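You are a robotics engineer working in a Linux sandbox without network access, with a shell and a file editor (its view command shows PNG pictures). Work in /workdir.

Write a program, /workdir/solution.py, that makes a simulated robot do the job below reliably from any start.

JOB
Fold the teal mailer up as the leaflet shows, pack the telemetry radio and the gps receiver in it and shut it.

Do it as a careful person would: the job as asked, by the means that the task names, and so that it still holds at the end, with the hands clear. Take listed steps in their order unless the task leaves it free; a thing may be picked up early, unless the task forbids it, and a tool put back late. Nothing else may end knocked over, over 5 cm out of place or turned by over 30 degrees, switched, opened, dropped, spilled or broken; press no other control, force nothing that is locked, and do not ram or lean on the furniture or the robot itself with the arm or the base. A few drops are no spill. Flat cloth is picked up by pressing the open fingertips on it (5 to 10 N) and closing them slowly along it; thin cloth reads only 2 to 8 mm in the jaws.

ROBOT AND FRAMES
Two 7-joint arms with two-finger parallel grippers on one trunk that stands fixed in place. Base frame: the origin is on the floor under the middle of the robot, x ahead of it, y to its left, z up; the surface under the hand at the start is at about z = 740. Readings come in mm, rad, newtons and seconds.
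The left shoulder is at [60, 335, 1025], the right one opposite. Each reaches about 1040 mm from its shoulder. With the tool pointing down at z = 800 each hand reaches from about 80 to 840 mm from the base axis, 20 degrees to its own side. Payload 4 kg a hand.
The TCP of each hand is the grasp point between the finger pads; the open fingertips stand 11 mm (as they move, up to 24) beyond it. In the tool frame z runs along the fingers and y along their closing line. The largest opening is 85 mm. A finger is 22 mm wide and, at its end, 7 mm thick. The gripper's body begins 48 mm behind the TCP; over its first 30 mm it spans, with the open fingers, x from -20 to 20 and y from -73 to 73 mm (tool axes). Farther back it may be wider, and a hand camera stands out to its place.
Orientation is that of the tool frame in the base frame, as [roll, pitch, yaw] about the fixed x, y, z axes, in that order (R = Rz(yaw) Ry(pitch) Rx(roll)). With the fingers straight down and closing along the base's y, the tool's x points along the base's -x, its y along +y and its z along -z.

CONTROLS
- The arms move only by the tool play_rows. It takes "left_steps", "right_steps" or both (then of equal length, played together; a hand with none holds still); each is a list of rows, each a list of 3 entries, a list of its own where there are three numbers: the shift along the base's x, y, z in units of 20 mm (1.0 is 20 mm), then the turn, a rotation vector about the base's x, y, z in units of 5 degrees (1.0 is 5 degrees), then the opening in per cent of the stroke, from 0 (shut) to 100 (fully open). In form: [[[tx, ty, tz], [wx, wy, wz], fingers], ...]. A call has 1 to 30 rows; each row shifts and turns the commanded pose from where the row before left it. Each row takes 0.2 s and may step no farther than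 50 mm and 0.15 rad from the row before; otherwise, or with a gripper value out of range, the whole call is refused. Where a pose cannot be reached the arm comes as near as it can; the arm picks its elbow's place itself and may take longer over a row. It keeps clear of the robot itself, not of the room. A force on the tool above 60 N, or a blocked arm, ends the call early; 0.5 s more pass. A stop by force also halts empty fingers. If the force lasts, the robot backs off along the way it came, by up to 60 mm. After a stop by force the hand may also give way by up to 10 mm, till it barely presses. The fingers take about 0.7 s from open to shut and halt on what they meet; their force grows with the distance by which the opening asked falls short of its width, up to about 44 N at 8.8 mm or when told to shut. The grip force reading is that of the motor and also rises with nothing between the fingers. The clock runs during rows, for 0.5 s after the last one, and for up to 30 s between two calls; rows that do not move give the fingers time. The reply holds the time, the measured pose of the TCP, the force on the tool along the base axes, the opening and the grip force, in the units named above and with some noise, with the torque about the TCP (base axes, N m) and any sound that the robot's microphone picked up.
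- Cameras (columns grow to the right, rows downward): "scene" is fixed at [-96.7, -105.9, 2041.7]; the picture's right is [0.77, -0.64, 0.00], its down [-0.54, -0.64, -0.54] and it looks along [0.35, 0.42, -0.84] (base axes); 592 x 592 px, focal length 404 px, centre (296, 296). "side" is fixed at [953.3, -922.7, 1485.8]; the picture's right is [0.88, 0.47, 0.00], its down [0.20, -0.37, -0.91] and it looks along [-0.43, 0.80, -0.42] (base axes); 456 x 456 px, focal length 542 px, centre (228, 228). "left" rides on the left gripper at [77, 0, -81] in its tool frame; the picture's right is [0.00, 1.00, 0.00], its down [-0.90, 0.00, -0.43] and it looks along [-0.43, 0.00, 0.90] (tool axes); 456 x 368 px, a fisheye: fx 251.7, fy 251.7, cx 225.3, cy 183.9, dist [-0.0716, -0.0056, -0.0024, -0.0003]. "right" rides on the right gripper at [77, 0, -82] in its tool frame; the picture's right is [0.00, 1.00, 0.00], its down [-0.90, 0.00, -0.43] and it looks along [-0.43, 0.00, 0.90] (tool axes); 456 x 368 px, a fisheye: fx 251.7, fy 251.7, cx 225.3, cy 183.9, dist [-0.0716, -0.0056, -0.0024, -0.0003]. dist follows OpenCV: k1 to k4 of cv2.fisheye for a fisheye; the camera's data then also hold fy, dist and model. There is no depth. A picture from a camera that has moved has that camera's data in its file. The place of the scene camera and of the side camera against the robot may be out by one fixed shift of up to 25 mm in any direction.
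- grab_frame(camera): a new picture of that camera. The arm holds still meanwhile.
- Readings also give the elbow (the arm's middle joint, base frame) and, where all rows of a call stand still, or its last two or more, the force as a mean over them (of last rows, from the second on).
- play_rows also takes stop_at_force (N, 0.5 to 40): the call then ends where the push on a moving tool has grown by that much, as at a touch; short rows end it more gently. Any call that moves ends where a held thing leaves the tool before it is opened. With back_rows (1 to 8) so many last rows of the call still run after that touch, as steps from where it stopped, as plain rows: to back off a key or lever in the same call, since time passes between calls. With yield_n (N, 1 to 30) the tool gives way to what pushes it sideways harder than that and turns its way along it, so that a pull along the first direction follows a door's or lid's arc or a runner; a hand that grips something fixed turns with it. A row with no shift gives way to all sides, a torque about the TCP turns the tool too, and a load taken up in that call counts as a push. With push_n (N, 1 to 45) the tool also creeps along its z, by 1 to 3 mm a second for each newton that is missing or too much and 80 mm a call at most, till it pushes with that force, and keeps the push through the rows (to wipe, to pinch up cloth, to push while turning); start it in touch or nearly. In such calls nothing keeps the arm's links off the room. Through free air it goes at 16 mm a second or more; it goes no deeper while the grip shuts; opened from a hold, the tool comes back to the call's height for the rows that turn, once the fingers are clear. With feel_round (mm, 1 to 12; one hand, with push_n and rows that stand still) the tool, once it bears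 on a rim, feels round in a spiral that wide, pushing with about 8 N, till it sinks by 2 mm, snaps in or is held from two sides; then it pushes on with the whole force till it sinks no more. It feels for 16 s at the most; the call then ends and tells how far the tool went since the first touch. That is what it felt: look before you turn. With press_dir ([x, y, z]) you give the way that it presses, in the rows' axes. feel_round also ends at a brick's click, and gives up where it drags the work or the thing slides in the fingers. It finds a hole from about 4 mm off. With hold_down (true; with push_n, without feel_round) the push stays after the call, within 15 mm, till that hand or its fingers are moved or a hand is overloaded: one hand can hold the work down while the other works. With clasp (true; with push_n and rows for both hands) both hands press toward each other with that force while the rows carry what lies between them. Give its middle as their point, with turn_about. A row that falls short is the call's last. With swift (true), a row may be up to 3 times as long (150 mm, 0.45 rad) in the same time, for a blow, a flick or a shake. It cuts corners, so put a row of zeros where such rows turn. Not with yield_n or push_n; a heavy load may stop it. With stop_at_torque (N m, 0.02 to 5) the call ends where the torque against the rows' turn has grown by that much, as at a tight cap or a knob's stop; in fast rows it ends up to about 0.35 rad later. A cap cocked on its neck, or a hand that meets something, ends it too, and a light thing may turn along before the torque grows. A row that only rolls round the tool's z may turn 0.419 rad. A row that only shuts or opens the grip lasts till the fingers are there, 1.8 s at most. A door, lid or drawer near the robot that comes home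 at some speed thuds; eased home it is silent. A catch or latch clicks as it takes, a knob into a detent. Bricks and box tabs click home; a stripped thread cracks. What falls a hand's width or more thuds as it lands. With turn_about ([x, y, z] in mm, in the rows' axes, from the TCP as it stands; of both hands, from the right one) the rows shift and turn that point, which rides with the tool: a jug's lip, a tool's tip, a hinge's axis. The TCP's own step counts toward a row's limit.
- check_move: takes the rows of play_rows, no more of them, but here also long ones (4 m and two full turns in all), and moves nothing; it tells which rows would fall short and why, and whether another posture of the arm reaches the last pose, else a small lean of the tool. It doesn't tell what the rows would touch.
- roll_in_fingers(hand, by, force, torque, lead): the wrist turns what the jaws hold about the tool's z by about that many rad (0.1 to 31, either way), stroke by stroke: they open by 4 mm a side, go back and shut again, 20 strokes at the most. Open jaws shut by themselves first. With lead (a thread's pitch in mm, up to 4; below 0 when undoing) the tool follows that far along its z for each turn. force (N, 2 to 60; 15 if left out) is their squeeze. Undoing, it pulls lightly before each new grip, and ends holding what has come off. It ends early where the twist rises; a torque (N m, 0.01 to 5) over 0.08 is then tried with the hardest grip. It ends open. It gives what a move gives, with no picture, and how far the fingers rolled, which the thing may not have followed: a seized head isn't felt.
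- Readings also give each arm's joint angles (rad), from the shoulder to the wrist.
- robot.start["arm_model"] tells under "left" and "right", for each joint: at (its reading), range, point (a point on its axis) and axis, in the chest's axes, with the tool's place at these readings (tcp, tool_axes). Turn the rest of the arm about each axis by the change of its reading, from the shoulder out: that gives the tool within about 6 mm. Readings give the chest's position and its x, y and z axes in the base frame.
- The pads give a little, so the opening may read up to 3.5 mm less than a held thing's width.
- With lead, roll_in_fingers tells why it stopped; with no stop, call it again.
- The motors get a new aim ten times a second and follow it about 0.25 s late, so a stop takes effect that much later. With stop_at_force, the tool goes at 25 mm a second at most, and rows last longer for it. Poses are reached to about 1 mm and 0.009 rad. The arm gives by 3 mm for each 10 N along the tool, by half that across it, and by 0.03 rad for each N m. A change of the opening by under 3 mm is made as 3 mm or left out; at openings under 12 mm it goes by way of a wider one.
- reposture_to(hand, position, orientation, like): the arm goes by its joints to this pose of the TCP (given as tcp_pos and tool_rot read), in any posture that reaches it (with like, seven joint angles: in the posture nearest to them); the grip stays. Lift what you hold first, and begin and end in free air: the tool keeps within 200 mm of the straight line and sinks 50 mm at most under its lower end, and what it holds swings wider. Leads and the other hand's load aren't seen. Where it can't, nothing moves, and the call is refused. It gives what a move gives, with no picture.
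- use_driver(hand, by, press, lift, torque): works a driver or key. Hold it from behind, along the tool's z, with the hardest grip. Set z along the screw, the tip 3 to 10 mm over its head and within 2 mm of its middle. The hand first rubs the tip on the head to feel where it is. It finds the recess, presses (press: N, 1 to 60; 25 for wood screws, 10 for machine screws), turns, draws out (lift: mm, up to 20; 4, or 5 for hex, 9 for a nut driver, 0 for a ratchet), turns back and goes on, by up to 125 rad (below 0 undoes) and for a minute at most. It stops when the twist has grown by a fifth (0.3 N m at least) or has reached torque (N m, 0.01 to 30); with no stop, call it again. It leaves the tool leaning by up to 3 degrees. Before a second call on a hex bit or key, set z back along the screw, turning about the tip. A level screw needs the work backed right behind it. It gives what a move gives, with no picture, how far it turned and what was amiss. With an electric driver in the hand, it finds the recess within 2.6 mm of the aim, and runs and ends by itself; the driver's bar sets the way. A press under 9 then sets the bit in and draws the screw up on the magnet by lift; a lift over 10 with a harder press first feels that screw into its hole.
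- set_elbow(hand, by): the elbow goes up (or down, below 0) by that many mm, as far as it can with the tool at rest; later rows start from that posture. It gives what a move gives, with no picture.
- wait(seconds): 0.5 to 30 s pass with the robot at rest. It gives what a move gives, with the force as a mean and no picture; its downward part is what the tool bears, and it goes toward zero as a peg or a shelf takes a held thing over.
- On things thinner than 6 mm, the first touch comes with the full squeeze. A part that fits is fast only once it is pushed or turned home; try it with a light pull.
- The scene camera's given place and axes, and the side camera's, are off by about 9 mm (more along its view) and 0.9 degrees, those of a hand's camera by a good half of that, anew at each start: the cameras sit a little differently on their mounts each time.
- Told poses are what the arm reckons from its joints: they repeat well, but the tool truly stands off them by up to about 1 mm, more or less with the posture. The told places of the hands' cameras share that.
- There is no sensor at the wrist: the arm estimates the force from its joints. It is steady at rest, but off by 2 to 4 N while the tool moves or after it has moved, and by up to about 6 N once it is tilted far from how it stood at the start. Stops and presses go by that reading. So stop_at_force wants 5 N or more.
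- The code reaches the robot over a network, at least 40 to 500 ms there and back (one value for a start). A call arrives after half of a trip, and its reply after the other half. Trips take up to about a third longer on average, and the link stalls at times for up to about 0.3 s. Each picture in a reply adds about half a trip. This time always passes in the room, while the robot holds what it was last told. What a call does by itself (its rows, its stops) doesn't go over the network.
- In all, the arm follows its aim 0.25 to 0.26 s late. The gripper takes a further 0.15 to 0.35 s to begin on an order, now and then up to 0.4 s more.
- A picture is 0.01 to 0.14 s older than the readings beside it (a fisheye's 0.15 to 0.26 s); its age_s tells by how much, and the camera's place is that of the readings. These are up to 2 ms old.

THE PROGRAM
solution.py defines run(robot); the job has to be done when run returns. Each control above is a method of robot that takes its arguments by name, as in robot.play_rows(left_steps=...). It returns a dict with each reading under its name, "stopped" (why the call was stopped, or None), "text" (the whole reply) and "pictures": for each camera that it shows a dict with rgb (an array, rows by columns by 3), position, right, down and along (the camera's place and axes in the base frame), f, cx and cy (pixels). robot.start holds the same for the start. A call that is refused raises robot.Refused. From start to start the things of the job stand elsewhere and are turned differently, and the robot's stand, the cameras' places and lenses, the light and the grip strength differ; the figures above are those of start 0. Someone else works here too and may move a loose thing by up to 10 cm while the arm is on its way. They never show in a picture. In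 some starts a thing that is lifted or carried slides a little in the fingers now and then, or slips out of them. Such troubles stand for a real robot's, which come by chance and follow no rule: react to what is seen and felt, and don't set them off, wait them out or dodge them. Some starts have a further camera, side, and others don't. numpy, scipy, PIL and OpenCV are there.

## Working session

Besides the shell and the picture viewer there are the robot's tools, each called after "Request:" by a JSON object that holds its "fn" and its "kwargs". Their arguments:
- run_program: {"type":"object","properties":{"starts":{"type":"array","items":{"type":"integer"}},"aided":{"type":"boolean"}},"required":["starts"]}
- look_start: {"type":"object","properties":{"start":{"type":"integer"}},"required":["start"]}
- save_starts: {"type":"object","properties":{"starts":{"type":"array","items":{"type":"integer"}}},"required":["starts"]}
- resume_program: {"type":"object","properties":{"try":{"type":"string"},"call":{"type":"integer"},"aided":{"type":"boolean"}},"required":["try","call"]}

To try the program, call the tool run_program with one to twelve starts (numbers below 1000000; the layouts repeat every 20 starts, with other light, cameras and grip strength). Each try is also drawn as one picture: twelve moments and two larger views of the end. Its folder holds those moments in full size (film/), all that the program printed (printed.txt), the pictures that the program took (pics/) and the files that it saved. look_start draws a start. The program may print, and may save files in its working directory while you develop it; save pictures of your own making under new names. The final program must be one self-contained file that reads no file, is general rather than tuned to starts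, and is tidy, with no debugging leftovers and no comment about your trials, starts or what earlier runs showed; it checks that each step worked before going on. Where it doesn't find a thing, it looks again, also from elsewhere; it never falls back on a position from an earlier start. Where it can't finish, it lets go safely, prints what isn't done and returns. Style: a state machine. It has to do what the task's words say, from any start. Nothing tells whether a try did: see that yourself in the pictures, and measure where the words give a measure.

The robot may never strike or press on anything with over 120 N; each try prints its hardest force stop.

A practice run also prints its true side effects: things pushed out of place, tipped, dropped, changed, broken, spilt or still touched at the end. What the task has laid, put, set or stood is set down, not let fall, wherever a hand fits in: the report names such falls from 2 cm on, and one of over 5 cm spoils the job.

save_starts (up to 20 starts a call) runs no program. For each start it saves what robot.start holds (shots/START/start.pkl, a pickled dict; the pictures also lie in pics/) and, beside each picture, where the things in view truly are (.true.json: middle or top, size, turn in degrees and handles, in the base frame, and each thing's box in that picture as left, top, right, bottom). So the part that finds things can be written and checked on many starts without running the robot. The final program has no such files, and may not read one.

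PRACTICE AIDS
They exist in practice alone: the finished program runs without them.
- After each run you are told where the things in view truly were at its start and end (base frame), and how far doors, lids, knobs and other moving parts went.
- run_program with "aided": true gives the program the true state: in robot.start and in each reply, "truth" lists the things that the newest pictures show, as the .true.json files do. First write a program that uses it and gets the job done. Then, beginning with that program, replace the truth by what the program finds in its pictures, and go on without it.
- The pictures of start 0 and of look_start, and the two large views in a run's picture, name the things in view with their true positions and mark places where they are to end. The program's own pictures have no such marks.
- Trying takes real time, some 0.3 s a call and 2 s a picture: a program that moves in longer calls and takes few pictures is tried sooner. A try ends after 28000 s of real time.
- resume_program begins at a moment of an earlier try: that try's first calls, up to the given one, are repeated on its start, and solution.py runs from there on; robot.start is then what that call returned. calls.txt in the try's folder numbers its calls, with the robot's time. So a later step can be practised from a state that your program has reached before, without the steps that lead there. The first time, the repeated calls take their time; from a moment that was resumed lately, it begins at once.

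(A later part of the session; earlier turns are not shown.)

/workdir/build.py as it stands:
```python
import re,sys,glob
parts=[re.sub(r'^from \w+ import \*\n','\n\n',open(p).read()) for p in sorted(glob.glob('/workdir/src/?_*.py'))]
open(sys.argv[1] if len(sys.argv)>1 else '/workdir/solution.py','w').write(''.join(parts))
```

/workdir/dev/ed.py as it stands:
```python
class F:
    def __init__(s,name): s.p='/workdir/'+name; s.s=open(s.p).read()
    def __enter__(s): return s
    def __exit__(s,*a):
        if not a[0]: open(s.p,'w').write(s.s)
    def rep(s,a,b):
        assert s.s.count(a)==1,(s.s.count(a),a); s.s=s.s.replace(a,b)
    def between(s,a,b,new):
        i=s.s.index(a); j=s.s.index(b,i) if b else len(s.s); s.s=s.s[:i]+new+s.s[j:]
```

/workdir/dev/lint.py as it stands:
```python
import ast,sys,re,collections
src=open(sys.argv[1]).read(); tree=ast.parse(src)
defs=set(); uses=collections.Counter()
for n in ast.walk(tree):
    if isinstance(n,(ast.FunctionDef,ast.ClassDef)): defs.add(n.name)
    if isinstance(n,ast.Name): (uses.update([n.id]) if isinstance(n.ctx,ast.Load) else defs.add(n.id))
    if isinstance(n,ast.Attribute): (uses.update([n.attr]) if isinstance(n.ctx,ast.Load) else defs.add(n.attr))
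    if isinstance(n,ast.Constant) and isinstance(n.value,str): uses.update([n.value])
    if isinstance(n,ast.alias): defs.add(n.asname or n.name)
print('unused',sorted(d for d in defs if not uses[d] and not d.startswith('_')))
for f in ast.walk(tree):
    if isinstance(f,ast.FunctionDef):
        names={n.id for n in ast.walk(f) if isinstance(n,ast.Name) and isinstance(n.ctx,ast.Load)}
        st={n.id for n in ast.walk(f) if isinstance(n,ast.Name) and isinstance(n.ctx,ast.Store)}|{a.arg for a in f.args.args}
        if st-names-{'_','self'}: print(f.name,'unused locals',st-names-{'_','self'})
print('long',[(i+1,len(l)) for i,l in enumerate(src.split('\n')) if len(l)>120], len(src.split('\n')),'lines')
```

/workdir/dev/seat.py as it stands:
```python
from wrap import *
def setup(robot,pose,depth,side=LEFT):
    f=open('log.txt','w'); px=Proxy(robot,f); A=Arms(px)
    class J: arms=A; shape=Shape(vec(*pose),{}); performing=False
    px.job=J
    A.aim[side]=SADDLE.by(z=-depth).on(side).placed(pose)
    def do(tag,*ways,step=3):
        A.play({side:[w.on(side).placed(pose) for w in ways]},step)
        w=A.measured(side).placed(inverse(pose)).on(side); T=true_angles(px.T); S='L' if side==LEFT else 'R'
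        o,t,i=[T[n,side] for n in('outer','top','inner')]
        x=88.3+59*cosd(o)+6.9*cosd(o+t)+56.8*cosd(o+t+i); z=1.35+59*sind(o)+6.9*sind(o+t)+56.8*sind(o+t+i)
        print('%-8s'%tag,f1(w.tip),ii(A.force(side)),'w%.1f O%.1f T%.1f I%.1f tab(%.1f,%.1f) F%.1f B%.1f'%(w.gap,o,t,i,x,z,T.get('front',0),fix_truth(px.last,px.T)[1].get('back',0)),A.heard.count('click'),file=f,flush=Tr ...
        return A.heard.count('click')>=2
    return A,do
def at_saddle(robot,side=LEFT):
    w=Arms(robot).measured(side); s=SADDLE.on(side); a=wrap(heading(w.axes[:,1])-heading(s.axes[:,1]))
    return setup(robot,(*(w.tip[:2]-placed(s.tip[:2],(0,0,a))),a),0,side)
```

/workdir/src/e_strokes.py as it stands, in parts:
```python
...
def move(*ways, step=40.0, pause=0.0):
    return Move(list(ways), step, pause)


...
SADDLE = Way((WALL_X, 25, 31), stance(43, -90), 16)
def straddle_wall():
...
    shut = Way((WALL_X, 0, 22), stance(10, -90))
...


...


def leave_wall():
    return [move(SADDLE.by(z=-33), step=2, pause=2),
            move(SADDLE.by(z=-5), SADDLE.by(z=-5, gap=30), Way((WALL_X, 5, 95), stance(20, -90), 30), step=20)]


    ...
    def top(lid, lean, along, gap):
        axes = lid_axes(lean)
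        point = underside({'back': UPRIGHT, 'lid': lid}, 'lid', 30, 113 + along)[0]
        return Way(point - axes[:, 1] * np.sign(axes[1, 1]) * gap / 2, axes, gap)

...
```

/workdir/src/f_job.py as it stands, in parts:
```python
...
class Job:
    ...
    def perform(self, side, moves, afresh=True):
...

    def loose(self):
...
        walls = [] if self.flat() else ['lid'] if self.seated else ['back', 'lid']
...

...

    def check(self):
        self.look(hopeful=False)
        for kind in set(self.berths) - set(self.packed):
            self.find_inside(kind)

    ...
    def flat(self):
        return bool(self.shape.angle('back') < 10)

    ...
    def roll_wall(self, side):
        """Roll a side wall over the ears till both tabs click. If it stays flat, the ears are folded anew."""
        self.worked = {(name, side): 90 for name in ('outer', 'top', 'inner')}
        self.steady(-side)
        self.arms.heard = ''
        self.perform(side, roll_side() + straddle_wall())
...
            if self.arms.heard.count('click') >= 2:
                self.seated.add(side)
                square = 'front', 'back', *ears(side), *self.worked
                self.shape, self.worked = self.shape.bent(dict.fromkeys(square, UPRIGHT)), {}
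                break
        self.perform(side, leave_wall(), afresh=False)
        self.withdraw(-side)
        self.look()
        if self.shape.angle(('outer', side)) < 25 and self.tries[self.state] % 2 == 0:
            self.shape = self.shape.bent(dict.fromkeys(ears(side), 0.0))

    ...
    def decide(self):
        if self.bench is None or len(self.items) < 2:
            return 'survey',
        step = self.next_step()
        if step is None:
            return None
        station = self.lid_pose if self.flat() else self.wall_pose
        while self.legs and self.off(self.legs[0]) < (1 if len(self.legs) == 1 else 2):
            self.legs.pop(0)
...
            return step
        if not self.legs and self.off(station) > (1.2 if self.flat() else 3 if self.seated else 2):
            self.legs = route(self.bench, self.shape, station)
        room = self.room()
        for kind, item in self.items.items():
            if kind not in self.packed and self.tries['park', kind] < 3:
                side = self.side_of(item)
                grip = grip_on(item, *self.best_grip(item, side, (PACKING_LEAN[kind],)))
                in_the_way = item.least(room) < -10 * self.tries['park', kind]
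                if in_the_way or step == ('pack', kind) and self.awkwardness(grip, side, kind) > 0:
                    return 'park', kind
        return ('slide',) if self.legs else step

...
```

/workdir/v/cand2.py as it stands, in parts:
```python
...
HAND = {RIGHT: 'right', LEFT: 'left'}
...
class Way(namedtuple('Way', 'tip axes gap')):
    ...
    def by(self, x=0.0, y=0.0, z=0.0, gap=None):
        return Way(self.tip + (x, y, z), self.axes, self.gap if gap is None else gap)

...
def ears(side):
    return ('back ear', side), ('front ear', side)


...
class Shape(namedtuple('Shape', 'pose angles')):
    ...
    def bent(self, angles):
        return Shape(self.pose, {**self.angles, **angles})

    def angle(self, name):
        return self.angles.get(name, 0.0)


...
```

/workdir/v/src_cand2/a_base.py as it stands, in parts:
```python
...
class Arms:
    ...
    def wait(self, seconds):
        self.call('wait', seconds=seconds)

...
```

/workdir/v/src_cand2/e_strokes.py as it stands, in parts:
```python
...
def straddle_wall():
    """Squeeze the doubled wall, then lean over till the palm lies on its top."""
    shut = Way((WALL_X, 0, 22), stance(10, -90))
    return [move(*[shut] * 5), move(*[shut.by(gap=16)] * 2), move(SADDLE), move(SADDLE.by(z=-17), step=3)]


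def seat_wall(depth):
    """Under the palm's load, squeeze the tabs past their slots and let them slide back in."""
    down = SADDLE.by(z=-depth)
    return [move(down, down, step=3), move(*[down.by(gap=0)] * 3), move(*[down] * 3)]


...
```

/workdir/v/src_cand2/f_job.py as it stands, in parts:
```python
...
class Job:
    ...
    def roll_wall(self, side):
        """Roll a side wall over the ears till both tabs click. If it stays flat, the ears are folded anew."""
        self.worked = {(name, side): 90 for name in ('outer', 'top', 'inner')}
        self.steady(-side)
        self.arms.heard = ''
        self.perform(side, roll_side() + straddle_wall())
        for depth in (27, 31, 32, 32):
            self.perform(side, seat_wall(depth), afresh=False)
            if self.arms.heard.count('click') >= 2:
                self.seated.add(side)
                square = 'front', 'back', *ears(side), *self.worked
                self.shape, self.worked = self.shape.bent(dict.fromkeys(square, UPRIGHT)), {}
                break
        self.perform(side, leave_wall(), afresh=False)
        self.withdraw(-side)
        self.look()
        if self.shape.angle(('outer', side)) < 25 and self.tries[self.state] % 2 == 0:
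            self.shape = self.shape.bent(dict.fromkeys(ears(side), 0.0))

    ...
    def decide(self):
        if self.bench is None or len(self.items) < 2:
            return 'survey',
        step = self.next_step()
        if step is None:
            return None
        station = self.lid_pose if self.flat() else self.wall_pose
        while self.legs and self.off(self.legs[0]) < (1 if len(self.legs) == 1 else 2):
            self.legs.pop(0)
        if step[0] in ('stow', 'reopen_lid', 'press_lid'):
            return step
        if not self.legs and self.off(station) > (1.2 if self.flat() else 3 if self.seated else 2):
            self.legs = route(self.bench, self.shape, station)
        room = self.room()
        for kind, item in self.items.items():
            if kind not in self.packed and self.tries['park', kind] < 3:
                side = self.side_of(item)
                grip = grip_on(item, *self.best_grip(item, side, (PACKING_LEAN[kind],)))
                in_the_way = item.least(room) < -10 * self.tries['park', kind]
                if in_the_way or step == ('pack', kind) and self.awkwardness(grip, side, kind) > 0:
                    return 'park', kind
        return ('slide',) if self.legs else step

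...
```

```bash
cd /workdir && cp v/cand2.py solution.py && cp -r src v/src_cand2 && cd dev && python3 - <<'E'
from ed import F
with F('src/e_strokes.py') as f:
    f.rep('''    """Squeeze the doubled wall, then lean over till the palm lies on its top."""''','''    """Squeeze the doubled wall, then lean over till the palm is above its top."""''')
    f.rep(''', move(SADDLE), move(SADDLE.by(z=-17), step=3)]''',''', move(SADDLE)]''')
    f.between('def seat_wall(depth):','def leave_wall():','''def seat_wall(depth, rock):
    """Squeeze the tabs out over their slots while the palm rests lightly, then load it and let them drop in."""
    light, down = SADDLE.by(z=-17), SADDLE.by(z=-depth)
    return [move(light, light, step=3), move(*[light.by(gap=0)] * 3),
            move(*(down.by(way * rock, gap=0) for way in (0, -1, 1, 0)), step=3), move(*[down] * 3)]


''')
with F('src/f_job.py') as f:
    f.rep('''        for depth in (27, 31, 32, 32):
            self.perform(side, seat_wall(depth), afresh=False)''','''        for depth, rock in ((28, 0), (31, 3), (32, 4), (32, 4)):
            self.perform(side, seat_wall(depth, rock), afresh=False)''')
    f.between('    def loose(self):','    def check(self):','''    def loose(self):
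        """The folded creases that nothing holds or hides yet."""
        walls = [] if self.flat() else ['lid'] if self.seated else ['back', 'lid']
        bare = [side for side in HAND if self.shape.bent(self.worked).angle(('outer', side)) < 25]
        return walls + [ear for side in bare for ear in ears(side) if self.shape.angle(ear) > 30]

    def half_rolled(self, side):
        """Whether a side wall leans over its ears without being locked."""
        return side not in self.seated and self.shape.angle(('outer', side)) >= 25

''')
    f.rep('''        if step[0] in ('stow', 'reopen_lid', 'press_lid'):''','''        if step[0] in ('stow', 'reopen_lid', 'press_lid') or any(map(self.half_rolled, HAND)):''')
E
cd .. && python3 dev/rebuild.py 070_start225 left 2>&1 | sed -n 21,30p
```

```text
fold ears left
   #175 pic 210 (-1.6,510.9,-3.7) T=18 B=66 LID=2 F=74 RI=19 LI=22 LBE=94 LFE=94
right walls left
   #195 pic 232 (-1.3,512.0,-4.3) T=18 B=81 LID=4 F=84 RI=19 LI=22 LBE=95 LFE=95
roll wall left
   #228 pic 268 (-2.0,513.1,-4.8) T=18 B=80 LID=4 F=84 RI=19 LI=88 LBE=95 LFE=95 LO=52 LT=52
roll wall left
  the mailer is not seen where and as it should be
check
  the mailer is not seen where and as it should be
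```

```bash
cd /workdir/dev && python3 - <<'E'
from ed import F
with F('src/f_job.py') as f:
    f.rep('''        if self.shape.angle(('outer', side)) < 25 and self.tries[self.state] % 2 == 0:''','''        if side not in self.seated and not self.half_rolled(side):''')
E
cd .. && ./dv "resume=('070_start225',228),verbose=('roll_wall',),stop=('pack',)"
```

```text
(no output)
```

Request:
{"fn": "resume_program", "kwargs": {"try": "070_start225", "call": 228, "aided": true}}

```text
start 225: the program ran to its end; ended at 640 s after 70 calls; force stops 0; side effects: none; picture: runs/079_start225/film.png
truly, at the start (base frame, mm): teal mailer middle [502.0, 51.0, 741.0], turned -88.0 degrees; telemetry radio middle [673.0, 293.0, 748.0], turned 66.0 degrees; teal mailer inside top [506.0, 51.0, 743.0], turned -88.0 degrees; gps receiver middle [495.0, -283.0, 748.0], turned -111.0 degrees; teal mailer left wall top middle [496.0, 201.0, 741.0], turned to 0.0 degrees (shut 90.0, open 0.0); teal mailer left outer wall middle [498.0, 169.0, 741.0], turned to -0.0 degrees (shut 90.0, open 0.0); teal mailer left inner wall middle [495.0, 234.0, 741.0], turned to 0.0 degrees (shut 90.0, open 0.0); teal mailer left back ear middle [580.0, 162.0, 741.0], turned to 0.0 degrees (shut 90.0, open 0.0); teal mailer left front ear middle [416.0, 156.0, 741.0], turned to -0.0 degrees (shut 90.0, open 0.0); teal mailer right front ear middle [424.0, -61.0, 741.0], turned to -0.0 degrees (shut 90.0, open 0.0); teal mailer right inner wall middle [509.0, -132.0, 741.0], turned to 0.0 degrees (shut 90.0, open 0.0); teal mailer right wall top middle [508.0, -100.0, 741.0], turned to 0.0 degrees (shut 90.0, open 0.0); teal mailer right outer wall middle [507.0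, -67.0, 741.0], turned to -0.0 degrees (shut 90.0, open 0.0); teal mailer left lid wing middle [664.0, 155.0, 741.0], turned to 0.0 degrees (shut 90.0, open 0.0); teal mailer back wall middle [586.0, 54.0, 741.0], turned to -0.0 degrees (shut 90.0, open 0.0); teal mailer front wall middle [419.0, 47.0, 741.0], turned to 0.0 degrees (shut 90.0, open 0.0)
truly, at the end (base frame, mm): teal mailer middle [511.0, -1.0, 741.0], turned -95.0 degrees; telemetry radio middle [673.0, 293.0, 748.0], turned 66.0 degrees; teal mailer inside top [515.0, -2.0, 743.0], turned -95.0 degrees; gps receiver middle [505.0, -310.0, 748.0], turned -97.0 degrees; teal mailer right lid wing middle [559.0, -104.0, 853.0], turned to -6.8 degrees (shut 90.0, open 0.0); teal mailer left lid wing middle [574.0, 92.0, 853.0], turned to 0.2 degrees (shut 90.0, open 0.0); teal mailer tuck flap middle [556.0, -5.0, 930.0], turned to 19.7 degrees (shut 90.0, open 0.0); teal mailer right wall top middle [503.0, -86.0, 800.0], turned to 91.4 degrees (shut 90.0, open 0.0); teal mailer left wall top middle [518.0, 84.0, 801.0], turned to 88.4 degrees (shut 90.0, open 0.0); teal mailer lid middle [565.0, -6.0, 853.0], turned to 1.0 degrees (shut 90.0, open 0.0); teal mailer right outer wall middle [503.0, -89.0, 771.0], turned to 89.5 degrees (shut 90.0, open 0.0); teal mailer right back ear middle [534.0, -89.0, 770.0], turned to 89.7 degrees (shut 90.0, open 0.0); teal mailer left outer wall middle [519.0, 87.0, 771.0], turned to 89.5 degrees (shut 90.0, open 0.0); teal mailer right inner wall middle [503.0, -82.0, 771.0], turned to 87.9 degrees (shut 90.0, open 0.0); teal mailer left inner wall middle [518.0, 80.0, 772.0], turned to 90.9 degrees (shut 90.0, open 0.0); teal mailer right front ear middle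 [473.0, -83.0, 770.0], turned to 89.7 degrees (shut 90.0, open 0.0)
truly, parts that move: teal mailer left wall top turns from 90 (shut) to 0 (open) degrees: 0 at the start, 0 to 92.4 on the way, 88.4 at the end; teal mailer left outer wall turns from 90 (shut) to 0 (open) degrees: -0 at the start, -0 to 90.5 on the way, 89.5 at the end; teal mailer left inner wall turns from 90 (shut) to 0 (open) degrees: 0 at the start, 0 to 119.4 on the way, 90.9 at the end; teal mailer left back ear turns from 90 (shut) to 0 (open) degrees: 0 at the start, 0 to 90.9 on the way, 89.5 at the end; teal mailer left front ear turns from 90 (shut) to 0 (open) degrees: -0 at the start, -0 to 90.9 on the way, 89.4 at the end; teal mailer right front ear turns from 90 (shut) to 0 (open) degrees: -0 at the start, -6 to 168.4 on the way, 89.7 at the end; teal mailer right inner wall turns from 90 (shut) to 0 (open) degrees: 0 at the start, 0 to 134.5 on the way, 87.9 at the end; teal mailer right wall top turns from 90 (shut) to 0 (open) degrees: 0 at the start, 0 to 92.6 on the way, 91.4 at the end
roll wall left
fold ears right
roll wall right
The mailer is folded, packed and shut.
```

```bash
cd /workdir && cp v/cand2.py solution.py; cat $(ls -d runs/* | tail -1)/log.txt
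```

```text
resumed 228 ('roll_wall', -1)
    #229 r(55,-8,67) F(1,0,0) w0.0 RW=-6 LT=38 LI=70 T=19 RI=19 RBE=-3 LO=51 LBE=87 LFE=88 RFE=-6 F=83 B=82 |1,0,0
    #234 l(-227,0,128) F(2,4,-1) w0.0  |0,0,0
    #235 l(-218,0,8) F(2,3,-1) w0.0  |0,0,0
    #236 l(-162,1,65) F(3,3,0) w0.0  |0,0,0
    #237 l(-73,1,59) F(2,5,-1) w68.0 LO=83 |0,0,0
    #238 l(-82,2,25) F(1,0,3) w15.8 LT=56 LI=111 LO=89 |0,0,0
    #239 l(-86,2,21) F(1,3,2) w9.4 LT=60 LI=119 LBE=89 |0,0,0
    #240 l(-85,1,21) F(2,1,0) w16.6 LI=114 |0,0,0
    #241 l(-85,26,31) F(0,1,1) w16.6 LT=57 |0,0,0
    #242 l(-85,26,18) F(0,-1,11) w16.6 LT=70 LI=104 |0,0,0
    #243 l(-86,26,18) F(-2,1,11) w9.4 LI=110 |0,1,0
    #244 l(-86,26,18) F(-6,-5,30) w9.4  |0,1,0
    #245 l(-85,25,15) F(-4,-5,26) w16.6 LT=83 LI=97 F=86 |0,1,0 heard: click, click
    #246 l(-84,25,15) F(-6,-6,35) w16.6 LT=87 LI=92 |0,1,0
    #247 LT=92 LI=88 B=85 |0,1,0
    #248 l(-85,6,94) F(0,2,0) w30.2 B=87 |0,1,0
  look pose(-1.7,513.0,-4.8) err(0.2,0.1,-0.1)  cpu0.4
#252 528s fold ears right 
  look pose(0.2,513.7,-4.8) err(0.2,0.7,-0.2) RFE=94/96 RBE=94/96 cpu0.8
#273 580s roll wall right 
    #274 l(-86,-16,100) F(0,1,1) w29.9 LT=89 RBE=96 RFE=96 |0,-1,0
    #275 l(-84,-4,31) F(-1,-1,9) w9.7 LI=90 |2,0,0
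    #276 r(229,-1,128) F(2,0,1) w0.0  |2,-1,0
    #277 r(217,0,7) F(1,1,0) w0.0  |2,-1,0
    #278 r(159,0,65) F(3,-1,-1) w0.0 RI=33 RT=8 RO=33 |1,0,0
    #279 r(71,0,60) F(4,0,3) w68.4 RI=43 RT=14 RO=90 |1,-1,0
    #280 r(80,1,31) F(2,-2,11) w18.4 RI=134 RBE=90 RT=25 RFE=90 |0,0,0
    #281 r(85,2,27) F(2,-1,7) w9.4 RI=122 RT=56 |0,0,0
    #282 r(84,0,22) F(0,0,0) w16.6 RT=47 F=88 |2,0,0
    #283 r(84,24,31) F(-1,0,-1) w16.6 RI=125 RT=42 |3,1,0
    #284 r(83,25,19) F(-2,-1,12) w16.9 RI=116 RT=53 |2,0,0
    #285 r(87,25,19) F(2,-2,13) w9.4 RI=121 RT=58 |2,0,0
    #286 r(87,25,19) F(1,-6,33) w9.4 RT=60 |2,0,0
    #287 r(85,25,16) F(1,-6,31) w15.8 RI=107 RT=69 |2,0,0
    #288 r(86,26,18) F(1,0,9) w15.8  |2,0,0
    #289 r(86,26,18) F(0,0,10) w9.4 RI=110 |1,0,0
    #290 r(85,26,18) F(2,-6,39) w9.7 RI=106 RT=73 |1,0,0
    #291 r(84,25,14) F(0,-6,30) w16.6 RI=89 RT=90 |1,0,0 heard: click, click
    #292 r(84,25,14) F(2,-7,34) w16.6  |1,0,0
    #293  |1,0,0
    #294 r(84,5,94) F(0,0,1) w30.2  |2,-3,0
  look pose(0.7,511.6,-5.0) err(-0.6,0.7,0.2)  cpu0.4
#298 639s pack telemetry radio 
final 639s B=89 F=89 LBE=89 LFE=89 LI=90 LID=1 LO=89 LT=88 LW=0 RBE=89 RFE=89 RI=87 RO=89 RT=91 RW=-6 T=19
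```

```bash
cd /workdir/dev && python3 - <<'E'
from ed import F
with F('src/e_strokes.py') as f:
    f.between('def seat_wall(depth, rock):','def leave_wall():','''def seat_wall(first, then, rock):
    """Under the palm's load, squeeze the tabs out to their slots and let them drop in.

    The load goes by the depth. Tabs that stick on the floor need a lighter one at first, and some rocking.
    """
    rest, down = SADDLE.by(z=-first), SADDLE.by(z=-then)
    return [move(rest, rest, step=3), move(*[rest.by(gap=0)] * 3),
            move(*(down.by(way * rock, gap=0) for way in (0, -1, 1, 0)), step=3), move(*[down] * 3)]


''')
with F('src/f_job.py') as f:
    f.rep('''        for depth, rock in ((28, 0), (31, 3), (32, 4), (32, 4)):
            self.perform(side, seat_wall(depth, rock), afresh=False)''','''        for attempt in ((27, 27, 0), (17, 30, 3), (17, 32, 4), (22, 32, 4)):
            self.perform(side, seat_wall(*attempt), afresh=False)''')
E
cd .. && cat > solution.py <<'E'
import sys; sys.path.insert(0,'/workdir/dev')
from seat import *
def run(robot):
    A,do=at_saddle(robot)
    for attempt in ((27, 27, 0), (17, 30, 3), (17, 32, 4), (22, 32, 4)):
        for m in seat_wall(*attempt): ok=do(str(attempt),*m.ways,step=m.step)
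        if ok: break
    for m in leave_wall():
        do('leave',*m.ways,step=m.step)
        if m.pause: A.wait(m.pause)
E
cp solution.py v/seat_test.py
```

```text
(no output)
```

Request:
{"fn": "resume_program", "kwargs": {"try": "070_start225", "call": 208, "aided": true}}

```text
start 225: the program ran to its end; ended at 459 s after 7 calls; force stops 0; side effects: spares mailer is still touched; picture: runs/080_start225/film.png
truly, at the start (base frame, mm): teal mailer middle [502.0, 51.0, 741.0], turned -88.0 degrees; telemetry radio middle [673.0, 293.0, 748.0], turned 66.0 degrees; teal mailer inside top [506.0, 51.0, 743.0], turned -88.0 degrees; gps receiver middle [495.0, -283.0, 748.0], turned -111.0 degrees; teal mailer left wall top middle [496.0, 201.0, 741.0], turned to 0.0 degrees (shut 90.0, open 0.0); teal mailer left outer wall middle [498.0, 169.0, 741.0], turned to -0.0 degrees (shut 90.0, open 0.0); teal mailer left inner wall middle [495.0, 234.0, 741.0], turned to 0.0 degrees (shut 90.0, open 0.0); teal mailer left back ear middle [580.0, 162.0, 741.0], turned to 0.0 degrees (shut 90.0, open 0.0); teal mailer left front ear middle [416.0, 156.0, 741.0], turned to -0.0 degrees (shut 90.0, open 0.0); teal mailer right front ear middle [424.0, -61.0, 741.0], turned to -0.0 degrees (shut 90.0, open 0.0); teal mailer right inner wall middle [509.0, -132.0, 741.0], turned to 0.0 degrees (shut 90.0, open 0.0); teal mailer right wall top middle [508.0, -100.0, 741.0], turned to 0.0 degrees (shut 90.0, open 0.0); teal mailer right outer wall middle [507.0, -67.0, 741.0], turned to -0.0 degrees (shut 90.0, open 0.0); teal mailer left lid wing middle [664.0, 155.0, 741.0], turned to 0.0 degrees (shut 90.0, open 0.0); teal mailer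 back wall middle [586.0, 54.0, 741.0], turned to -0.0 degrees (shut 90.0, open 0.0); teal mailer front wall middle [419.0, 47.0, 741.0], turned to 0.0 degrees (shut 90.0, open 0.0)
truly, at the end (base frame, mm): teal mailer middle [513.0, 2.0, 741.0], turned -95.0 degrees; telemetry radio middle [673.0, 293.0, 748.0], turned 66.0 degrees; teal mailer inside top [517.0, 2.0, 743.0], turned -95.0 degrees; gps receiver middle [505.0, -310.0, 748.0], turned -97.0 degrees; teal mailer right outer wall middle [504.0, -116.0, 742.0], turned to 0.0 degrees (shut 90.0, open 0.0); teal mailer left wall top middle [520.0, 87.0, 800.0], turned to 90.8 degrees (shut 90.0, open 0.0); teal mailer left lid wing middle [578.0, 96.0, 853.0], turned to 0.2 degrees (shut 90.0, open 0.0); teal mailer right front ear middle [447.0, -102.0, 770.0], turned to -6.0 degrees (shut 90.0, open 0.0); teal mailer right back ear middle [561.0, -111.0, 770.0], turned to -3.7 degrees (shut 90.0, open 0.0); teal mailer front wall middle [459.0, 6.0, 771.0], turned to 87.8 degrees (shut 90.0, open 0.0); teal mailer left inner wall middle [520.0, 83.0, 771.0], turned to 88.5 degrees (shut 90.0, open 0.0); teal mailer left outer wall middle [521.0, 90.0, 771.0], turned to 89.5 degrees (shut 90.0, open 0.0); teal mailer right wall top middle [501.0, -148.0, 742.0], turned to 0.8 degrees (shut 90.0, open 0.0); teal mailer left front ear middle [489.0, 89.0, 771.0], turned to 89.4 degrees (shut 90.0, open 0.0); teal mailer back wall middle [568.0, -3.0, 771.0], turned to 87.8 degrees (shut 90.0, open 0.0); teal mailer left back ear middle [552.0, 84.0, 771.0], turned to 89.4 degrees (shut 90.0, open 0.0)
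truly, parts that move: teal mailer left wall top turns from 90 (shut) to 0 (open) degrees: 0 at the start, 0 to 90.9 on the way, 90.8 at the end; teal mailer left outer wall turns from 90 (shut) to 0 (open) degrees: -0 at the start, -0 to 90.5 on the way, 89.5 at the end; teal mailer left inner wall turns from 90 (shut) to 0 (open) degrees: 0 at the start, 0 to 132.6 on the way, 88.5 at the end; teal mailer left back ear turns from 90 (shut) to 0 (open) degrees: 0 at the start, 0 to 90.2 on the way, 89.4 at the end; teal mailer left front ear turns from 90 (shut) to 0 (open) degrees: -0 at the start, -0 to 90.1 on the way, 89.4 at the end; teal mailer right front ear turns from 90 (shut) to 0 (open) degrees: -0 at the start, -6 to -0 on the way, -6 at the end; teal mailer right inner wall turns from 90 (shut) to 0 (open) degrees: 0 at the start, 0 to 0 on the way, 0 at the end; teal mailer right wall top turns from 90 (shut) to 0 (open) degrees: 0 at the start, 0 to 0.8 on the way, 0.8 at the end
```

Request:
{"fn": "resume_program", "kwargs": {"try": "058_start208", "call": 233, "aided": true}}

```text
start 208: the program ran to its end; ended at 501 s after 7 calls; force stops 0; side effects: spares mailer is still touched; picture: runs/081_start208/film.png
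truly, at the start (base frame, mm): teal mailer middle [535.0, 170.0, 741.0], turned -141.0 degrees; telemetry radio middle [590.0, 368.0, 748.0], turned 14.0 degrees; teal mailer inside top [538.0, 167.0, 743.0], turned -141.0 degrees; gps receiver middle [492.0, -307.0, 748.0], turned 169.0 degrees; teal mailer front wall middle [483.0, 235.0, 741.0], turned to 0.0 degrees (shut 90.0, open 0.0); teal mailer left front ear middle [568.0, 302.0, 741.0], turned to -0.0 degrees (shut 90.0, open 0.0); teal mailer right front ear middle [399.0, 165.0, 741.0], turned to -0.0 degrees (shut 90.0, open 0.0); teal mailer left outer wall middle [627.0, 244.0, 741.0], turned to -0.0 degrees (shut 90.0, open 0.0); teal mailer right outer wall middle [444.0, 96.0, 741.0], turned to -0.0 degrees (shut 90.0, open 0.0); teal mailer left wall top middle [652.0, 265.0, 741.0], turned to 0.0 degrees (shut 90.0, open 0.0); teal mailer right inner wall middle [393.0, 54.0, 741.0], turned to 0.0 degrees (shut 90.0, open 0.0); teal mailer right wall top middle [418.0, 75.0, 741.0], turned to 0.0 degrees (shut 90.0, open 0.0); teal mailer left inner wall middle [677.0, 285.0, 741.0], turned to 0.0 degrees (shut 90.0, open 0.0); teal mailer back wall middle [588.0, 105.0, 741.0], turned to -0.0 degrees (shut 90.0, open 0.0); teal mailer left back ear middle [671.0, 175.0, 741.0], turned to 0.0 degrees (shut 90.0, open 0.0); teal mailer right back ear middle [503.0, 38.0, 741.0], turned to 0.0 degrees (shut 90.0, open 0.0)
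truly, at the end (base frame, mm): teal mailer middle [523.0, 6.0, 741.0], turned -95.0 degrees; telemetry radio middle [474.0, 357.0, 748.0], turned 22.0 degrees; teal mailer inside top [527.0, 6.0, 743.0], turned -95.0 degrees; gps receiver middle [564.0, -340.0, 748.0], turned 178.0 degrees; teal mailer right outer wall middle [512.0, -111.0, 742.0], turned to 0.3 degrees (shut 90.0, open 0.0); teal mailer left wall top middle [531.0, 91.0, 800.0], turned to 90.5 degrees (shut 90.0, open 0.0); teal mailer right front ear middle [456.0, -97.0, 770.0], turned to -4.6 degrees (shut 90.0, open 0.0); teal mailer left lid wing middle [589.0, 99.0, 853.0], turned to 0.2 degrees (shut 90.0, open 0.0); teal mailer right back ear middle [570.0, -107.0, 770.0], turned to -4.2 degrees (shut 90.0, open 0.0); teal mailer front wall middle [468.0, 11.0, 771.0], turned to 87.8 degrees (shut 90.0, open 0.0); teal mailer right wall top middle [509.0, -144.0, 742.0], turned to 0.2 degrees (shut 90.0, open 0.0); teal mailer left inner wall middle [530.0, 87.0, 771.0], turned to 88.8 degrees (shut 90.0, open 0.0); teal mailer left outer wall middle [531.0, 94.0, 771.0], turned to 89.5 degrees (shut 90.0, open 0.0); teal mailer left front ear middle [499.0, 94.0, 771.0], turned to 89.4 degrees (shut 90.0, open 0.0); teal mailer back wall middle [578.0, 1.0, 771.0], turned to 87.8 degrees (shut 90.0, open 0.0); teal mailer left back ear middle [562.0, 88.0, 771.0], turned to 89.4 degrees (shut 90.0, open 0.0)
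truly, parts that move: teal mailer front wall turns from 90 (shut) to 0 (open) degrees: 0 at the start, 0 to 87.8 on the way, 87.8 at the end; teal mailer left front ear turns from 90 (shut) to 0 (open) degrees: -0 at the start, -0 to 90.1 on the way, 89.4 at the end; teal mailer right front ear turns from 90 (shut) to 0 (open) degrees: -0 at the start, -4.6 to -0 on the way, -4.6 at the end; teal mailer left outer wall turns from 90 (shut) to 0 (open) degrees: -0 at the start, -0 to 90.4 on the way, 89.5 at the end; teal mailer right outer wall turns from 90 (shut) to 0 (open) degrees: -0 at the start, -0 to 0.3 on the way, 0.3 at the end; teal mailer left wall top turns from 90 (shut) to 0 (open) degrees: 0 at the start, 0 to 91.7 on the way, 90.5 at the end; teal mailer right inner wall turns from 90 (shut) to 0 (open) degrees: 0 at the start, 0 to 0 on the way, 0 at the end; teal mailer right wall top turns from 90 (shut) to 0 (open) degrees: 0 at the start, 0 to 0.2 on the way, 0.2 at the end
```

```bash
cd /workdir && cp v/cand2.py solution.py; for d in $(ls -d runs/* | tail -2); do echo $d; cat $d/log.txt; done
```

```text
runs/080_start225
(27, 27, 0) (83.0,24.3,16.4) (-2,-5,27) w17.6 O89.8 T73.2 I98.2 tab(73.2,6.2) F83.7 B83.2 0
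(27, 27, 0) (84.9,24.5,16.5) (-3,-3,30) w13.7 O89.6 T70.0 I105.6 tab(77.5,6.2) F83.7 B83.2 0
(27, 27, 0) (85.6,24.7,16.5) (-3,-5,29) w12.2 O89.7 T69.8 I107.2 tab(78.9,6.1) F83.7 B83.2 0
    #4 l(-85,25,15) F(-4,-3,25) w15.5  heard: click, click
(27, 27, 0) (84.6,24.8,15.4) (-4,-3,25) w15.5 O90.5 T84.0 I96.4 tab(81.8,4.2) F85.9 B83.5 2
leave    (84.3,25.0,14.9) (-5,-5,36) w15.5 O90.5 T88.6 I91.8 tab(81.8,3.7) F86.2 B83.8 2
leave    (83.9,5.0,95.1) (2,2,2) w30.2 O89.5 T90.8 I88.5 tab(80.7,3.5) F87.8 B87.8 2
runs/081_start208
(27, 27, 0) (83.8,23.9,16.1) (-2,-5,26) w16.4 O89.3 T73.2 I99.3 tab(74.3,6.2) F83.5 B83.4 0
(27, 27, 0) (87.2,24.6,16.4) (-3,-7,29) w9.7 O89.9 T69.8 I110.2 tab(81.8,5.9) F83.4 B83.4 0
(27, 27, 0) (87.1,24.7,16.3) (-3,-6,29) w9.7 O89.9 T71.3 I108.8 tab(81.9,5.8) F83.4 B83.4 0
    #4 l(-85,25,15) F(-2,-5,25) w15.5  heard: click, click
(27, 27, 0) (85.0,24.8,15.3) (-2,-5,25) w15.5 O90.4 T86.2 I94.2 tab(81.8,4.0) F86.7 B86.4 2
leave    (84.6,24.7,14.3) (-4,-7,35) w15.5 O90.4 T91.3 I89.1 tab(81.8,3.3) F86.9 B86.6 2
leave    (85.0,4.4,95.0) (1,0,-2) w30.4 O89.5 T90.5 I88.8 tab(80.7,3.6) F87.8 B87.8 2
```

```bash
cd /workdir && python3 build.py && python3 dev/lint.py solution.py && cp solution.py v/cand3.py && diff v/cand2.py solution.py
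```

```text
unused []
long [] 1739 lines
978c978
<     """Squeeze the doubled wall, then lean over till the palm lies on its top."""
---
>     """Squeeze the doubled wall, then lean over till the palm is above its top."""
980c980
<     return [move(*[shut] * 5), move(*[shut.by(gap=16)] * 2), move(SADDLE), move(SADDLE.by(z=-17), step=3)]
---
>     return [move(*[shut] * 5), move(*[shut.by(gap=16)] * 2), move(SADDLE)]
983,986c983,990
< def seat_wall(depth):
<     """Under the palm's load, squeeze the tabs past their slots and let them slide back in."""
<     down = SADDLE.by(z=-depth)
<     return [move(down, down, step=3), move(*[down.by(gap=0)] * 3), move(*[down] * 3)]
---
> def seat_wall(first, then, rock):
>     """Under the palm's load, squeeze the tabs out to their slots and let them drop in.
> 
>     The load goes by the depth. Tabs that stick on the floor need a lighter one at first, and some rocking.
>     """
>     rest, down = SADDLE.by(z=-first), SADDLE.by(z=-then)
>     return [move(rest, rest, step=3), move(*[rest.by(gap=0)] * 3),
>             move(*(down.by(way * rock, gap=0) for way in (0, -1, 1, 0)), step=3), move(*[down] * 3)]
1271c1275
<         """The folded creases that nothing holds yet."""
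---
>         """The folded creases that nothing holds or hides yet."""
1273c1277,1282
<         return walls + [ear for side in set(HAND) - self.seated for ear in ears(side) if self.shape.angle(ear) > 30]
---
>         bare = [side for side in HAND if self.shape.bent(self.worked).angle(('outer', side)) < 25]
>         return walls + [ear for side in bare for ear in ears(side) if self.shape.angle(ear) > 30]
> 
>     def half_rolled(self, side):
>         """Whether a side wall leans over its ears without being locked."""
>         return side not in self.seated and self.shape.angle(('outer', side)) >= 25
1408,1409c1417,1418
<         for depth in (27, 31, 32, 32):
<             self.perform(side, seat_wall(depth), afresh=False)
---
>         for attempt in ((27, 27, 0), (17, 30, 3), (17, 32, 4), (22, 32, 4)):
>             self.perform(side, seat_wall(*attempt), afresh=False)
1418c1427
<         if self.shape.angle(('outer', side)) < 25 and self.tries[self.state] % 2 == 0:
---
>         if side not in self.seated and not self.half_rolled(side):
1674c1683
<         if step[0] in ('stow', 'reopen_lid', 'press_lid'):
---
>         if step[0] in ('stow', 'reopen_lid', 'press_lid') or any(map(self.half_rolled, HAND)):
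```

Request:
{"fn": "run_program", "kwargs": {"starts": [240,241,242,243,244,245,246,247,248,249]}}

```text
start 240: the program ran to its end; ended at 874 s after 413 calls; force stops 0; side effects: none; picture: runs/082_start240/film.png
truly, at the start (base frame, mm): teal mailer middle [433.0, -46.0, 741.0], turned -42.0 degrees; telemetry radio middle [450.0, 255.0, 748.0], turned 165.0 degrees; teal mailer inside top [436.0, -43.0, 743.0], turned -42.0 degrees; gps receiver middle [362.0, -260.0, 748.0], turned -20.0 degrees; teal mailer left lid wing middle [470.0, 143.0, 741.0], turned to 0.0 degrees (shut 90.0, open 0.0); teal mailer tuck flap middle [596.0, 135.0, 741.0], turned to -0.0 degrees (shut 90.0, open 0.0); teal mailer lid middle [544.0, 77.0, 741.0], turned to -0.0 degrees (shut 90.0, open 0.0); teal mailer left back ear middle [407.0, 87.0, 741.0], turned to 0.0 degrees (shut 90.0, open 0.0); teal mailer back wall middle [489.0, 16.0, 741.0], turned to -0.0 degrees (shut 90.0, open 0.0); teal mailer right lid wing middle [617.0, 11.0, 741.0], turned to 0.0 degrees (shut 90.0, open 0.0); teal mailer left outer wall middle [345.0, 32.0, 741.0], turned to -0.0 degrees (shut 90.0, open 0.0); teal mailer left wall top middle [321.0, 54.0, 741.0], turned to 0.0 degrees (shut 90.0, open 0.0); teal mailer right back ear middle [569.0, -58.0, 741.0], turned to 0.0 degrees (shut 90.0, open 0.0); teal mailer left inner wall middle [297.0, 76.0, 741.0], turned to 0.0 degrees (shut 90.0, open 0.0); teal mailer right front ear middle [459.0, -180.0, 741.0], turned to -0.0 degrees (shut 90.0, open 0.0); teal mailer right inner wall middle [570.0, -169.0, 741.0], turned to 0.0 degrees (shut 90.0, open 0.0)
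truly, at the end (base frame, mm): teal mailer middle [487.0, -42.0, 741.0], turned -98.0 degrees; telemetry radio middle [495.0, -13.0, 751.0], turned 26.0 degrees; teal mailer inside top [491.0, -43.0, 743.0], turned -98.0 degrees; gps receiver middle [497.0, -71.0, 751.0], turned -37.0 degrees; teal mailer left wall top middle [499.0, 42.0, 801.0], turned to 88.5 degrees (shut 90.0, open 0.0); teal mailer right wall top middle [475.0, -126.0, 800.0], turned to 92.8 degrees (shut 90.0, open 0.0); teal mailer left outer wall middle [500.0, 46.0, 771.0], turned to 89.5 degrees (shut 90.0, open 0.0); teal mailer right outer wall middle [475.0, -130.0, 771.0], turned to 89.5 degrees (shut 90.0, open 0.0); teal mailer right back ear middle [505.0, -130.0, 769.0], turned to 89.5 degrees (shut 90.0, open 0.0); teal mailer left back ear middle [529.0, 38.0, 769.0], turned to 89.5 degrees (shut 90.0, open 0.0); teal mailer left lid wing middle [498.0, 30.0, 777.0], turned to 100.7 degrees (shut 90.0, open 0.0); teal mailer left inner wall middle [499.0, 39.0, 772.0], turned to 90.8 degrees (shut 90.0, open 0.0); teal mailer right lid wing middle [478.0, -113.0, 777.0], turned to 103.3 degrees (shut 90.0, open 0.0); teal mailer right inner wall middle [476.0, -123.0, 771.0], turned to 86.5 degrees (shut 90.0, open 0.0); teal mailer left front ear middle [469.0, 47.0, 770.0], turned to 89.5 degrees (shut 90.0, open 0.0); teal mailer right front ear middle [445.0, -122.0, 770.0], turned to 89.5 degrees (shut 90.0, open 0.0)
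truly, parts that move: teal mailer left lid wing turns from 90 (shut) to 0 (open) degrees: 0 at the start, 0 to 172 on the way, 100.7 at the end; teal mailer tuck flap turns from 90 (shut) to 0 (open) degrees: -0 at the start, -0 to 109.4 on the way, 88 at the end; teal mailer lid turns from 90 (shut) to 0 (open) degrees: -0 at the start, -0 to 91.5 on the way, 91.5 at the end; teal mailer left back ear turns from 90 (shut) to 0 (open) degrees: 0 at the start, -17.8 to 164.9 on the way, 89.5 at the end; teal mailer back wall turns from 90 (shut) to 0 (open) degrees: -0 at the start, -0 to 144.3 on the way, 91 at the end; teal mailer right lid wing turns from 90 (shut) to 0 (open) degrees: 0 at the start, -20.4 to 172 on the way, 103.3 at the end; teal mailer left outer wall turns from 90 (shut) to 0 (open) degrees: -0 at the start, -0.1 to 90.9 on the way, 89.5 at the end; teal mailer left wall top turns from 90 (shut) to 0 (open) degrees: 0 at the start, 0 to 92.6 on the way, 88.5 at the end
survey
park telemetry radio
park gps receiver
slide
slide
bend tuck
raise lid
slide
bend front
raise front
bend inner right
bend inner left
fold ears left
right walls left
roll wall left
fold ears right
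roll wall right
pack telemetry radio
pack gps receiver
  the gps receiver has slipped out of the fingers
check
survey
pack gps receiver
fold first wing
fold wing and tuck
shut lid
press lid
The mailer is folded, packed and shut.

start 241: the program ran to its end; ended at 810 s after 351 calls; force stops 0; side effects: none; picture: runs/082_start241/film.png
truly, at the start (base frame, mm): teal mailer middle [426.0, 43.0, 741.0], turned -78.0 degrees; telemetry radio middle [511.0, 325.0, 748.0], turned -122.0 degrees; teal mailer inside top [430.0, 44.0, 743.0], turned -78.0 degrees; gps receiver middle [443.0, -304.0, 748.0], turned -109.0 degrees; teal mailer right inner wall middle [465.0, -136.0, 741.0], turned to 0.0 degrees (shut 90.0, open 0.0); teal mailer right wall top middle [458.0, -104.0, 741.0], turned to 0.0 degrees (shut 90.0, open 0.0); teal mailer right back ear middle [530.0, -46.0, 741.0], turned to 0.0 degrees (shut 90.0, open 0.0); teal mailer right outer wall middle [451.0, -72.0, 741.0], turned to -0.0 degrees (shut 90.0, open 0.0); teal mailer right lid wing middle [609.0, -18.0, 741.0], turned to 0.0 degrees (shut 90.0, open 0.0); teal mailer right front ear middle [369.0, -81.0, 741.0], turned to -0.0 degrees (shut 90.0, open 0.0); teal mailer left inner wall middle [388.0, 222.0, 741.0], turned to 0.0 degrees (shut 90.0, open 0.0); teal mailer left back ear middle [484.0, 167.0, 741.0], turned to 0.0 degrees (shut 90.0, open 0.0); teal mailer left wall top middle [394.0, 190.0, 741.0], turned to 0.0 degrees (shut 90.0, open 0.0); teal mailer back wall middle [508.0, 61.0, 741.0], turned to -0.0 degrees (shut 90.0, open 0.0); teal mailer left lid wing middle [568.0, 174.0, 741.0], turned to 0.0 degrees (shut 90.0, open 0.0); teal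 mailer left outer wall middle [401.0, 158.0, 741.0], turned to -0.0 degrees (shut 90.0, open 0.0)
truly, at the end (base frame, mm): teal mailer middle [504.0, 8.0, 741.0], turned -95.0 degrees; telemetry radio middle [500.0, 27.0, 751.0], turned -150.0 degrees; teal mailer inside top [508.0, 7.0, 743.0], turned -95.0 degrees; gps receiver middle [517.0, -21.0, 751.0], turned -118.0 degrees; teal mailer right wall top middle [496.0, -77.0, 800.0], turned to 91.3 degrees (shut 90.0, open 0.0); teal mailer left wall top middle [512.0, 92.0, 801.0], turned to 88.4 degrees (shut 90.0, open 0.0); teal mailer right outer wall middle [496.0, -81.0, 771.0], turned to 89.5 degrees (shut 90.0, open 0.0); teal mailer left outer wall middle [512.0, 96.0, 771.0], turned to 89.5 degrees (shut 90.0, open 0.0); teal mailer right back ear middle [526.0, -80.0, 769.0], turned to 89.5 degrees (shut 90.0, open 0.0); teal mailer left back ear middle [541.0, 90.0, 769.0], turned to 89.5 degrees (shut 90.0, open 0.0); teal mailer right lid wing middle [498.0, -64.0, 777.0], turned to 103.3 degrees (shut 90.0, open 0.0); teal mailer left lid wing middle [511.0, 80.0, 777.0], turned to 100.8 degrees (shut 90.0, open 0.0); teal mailer right inner wall middle [497.0, -74.0, 771.0], turned to 88.0 degrees (shut 90.0, open 0.0); teal mailer left inner wall middle [511.0, 89.0, 772.0], turned to 90.9 degrees (shut 90.0, open 0.0); teal mailer right front ear middle [466.0, -74.0, 770.0], turned to 89.5 degrees (shut 90.0, open 0.0); teal mailer lid middle [504.0, 7.0, 798.0], turned to 91.4 degrees (shut 90.0, open 0.0)
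truly, parts that move: teal mailer right inner wall turns from 90 (shut) to 0 (open) degrees: 0 at the start, 0 to 133.5 on the way, 88 at the end; teal mailer right wall top turns from 90 (shut) to 0 (open) degrees: 0 at the start, 0 to 92.6 on the way, 91.3 at the end; teal mailer right back ear turns from 90 (shut) to 0 (open) degrees: 0 at the start, -16.9 to 161.5 on the way, 89.5 at the end; teal mailer right outer wall turns from 90 (shut) to 0 (open) degrees: -0 at the start, -0 to 90.5 on the way, 89.5 at the end; teal mailer right lid wing turns from 90 (shut) to 0 (open) degrees: 0 at the start, -21.4 to 172 on the way, 103.3 at the end; teal mailer right front ear turns from 90 (shut) to 0 (open) degrees: -0 at the start, -17.3 to 168.1 on the way, 89.5 at the end; teal mailer left inner wall turns from 90 (shut) to 0 (open) degrees: 0 at the start, 0 to 129.7 on the way, 90.9 at the end; teal mailer left back ear turns from 90 (shut) to 0 (open) degrees: 0 at the start, -16.9 to 162.2 on the way, 89.5 at the end
survey
slide
bend tuck
raise lid
slide
bend front
raise front
bend inner right
bend inner left
fold ears left
right walls left
roll wall left
fold ears right
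roll wall right
pack telemetry radio
pack gps receiver
fold first wing
fold wing and tuck
shut lid
press lid
The mailer is folded, packed and shut.

start 242: the program ran to its end; ended at 828 s after 376 calls; force stops 0; side effects: none; picture: runs/082_start242/film.png
truly, at the start (base frame, mm): teal mailer middle [584.0, 25.0, 741.0], turned -62.0 degrees; telemetry radio middle [368.0, 195.0, 748.0], turned -73.0 degrees; teal mailer inside top [587.0, 27.0, 743.0], turned -62.0 degrees; gps receiver middle [807.0, -212.0, 748.0], turned 103.0 degrees; teal mailer left inner wall middle [497.0, 186.0, 741.0], turned to 0.0 degrees (shut 90.0, open 0.0); teal mailer left wall top middle [512.0, 158.0, 741.0], turned to 0.0 degrees (shut 90.0, open 0.0); teal mailer left front ear middle [460.0, 82.0, 741.0], turned to -0.0 degrees (shut 90.0, open 0.0); teal mailer left outer wall middle [527.0, 129.0, 741.0], turned to -0.0 degrees (shut 90.0, open 0.0); teal mailer left back ear middle [604.0, 160.0, 741.0], turned to 0.0 degrees (shut 90.0, open 0.0); teal mailer front wall middle [510.0, -15.0, 741.0], turned to 0.0 degrees (shut 90.0, open 0.0); teal mailer left lid wing middle [683.0, 191.0, 741.0], turned to 0.0 degrees (shut 90.0, open 0.0); teal mailer back wall middle [657.0, 65.0, 741.0], turned to -0.0 degrees (shut 90.0, open 0.0)
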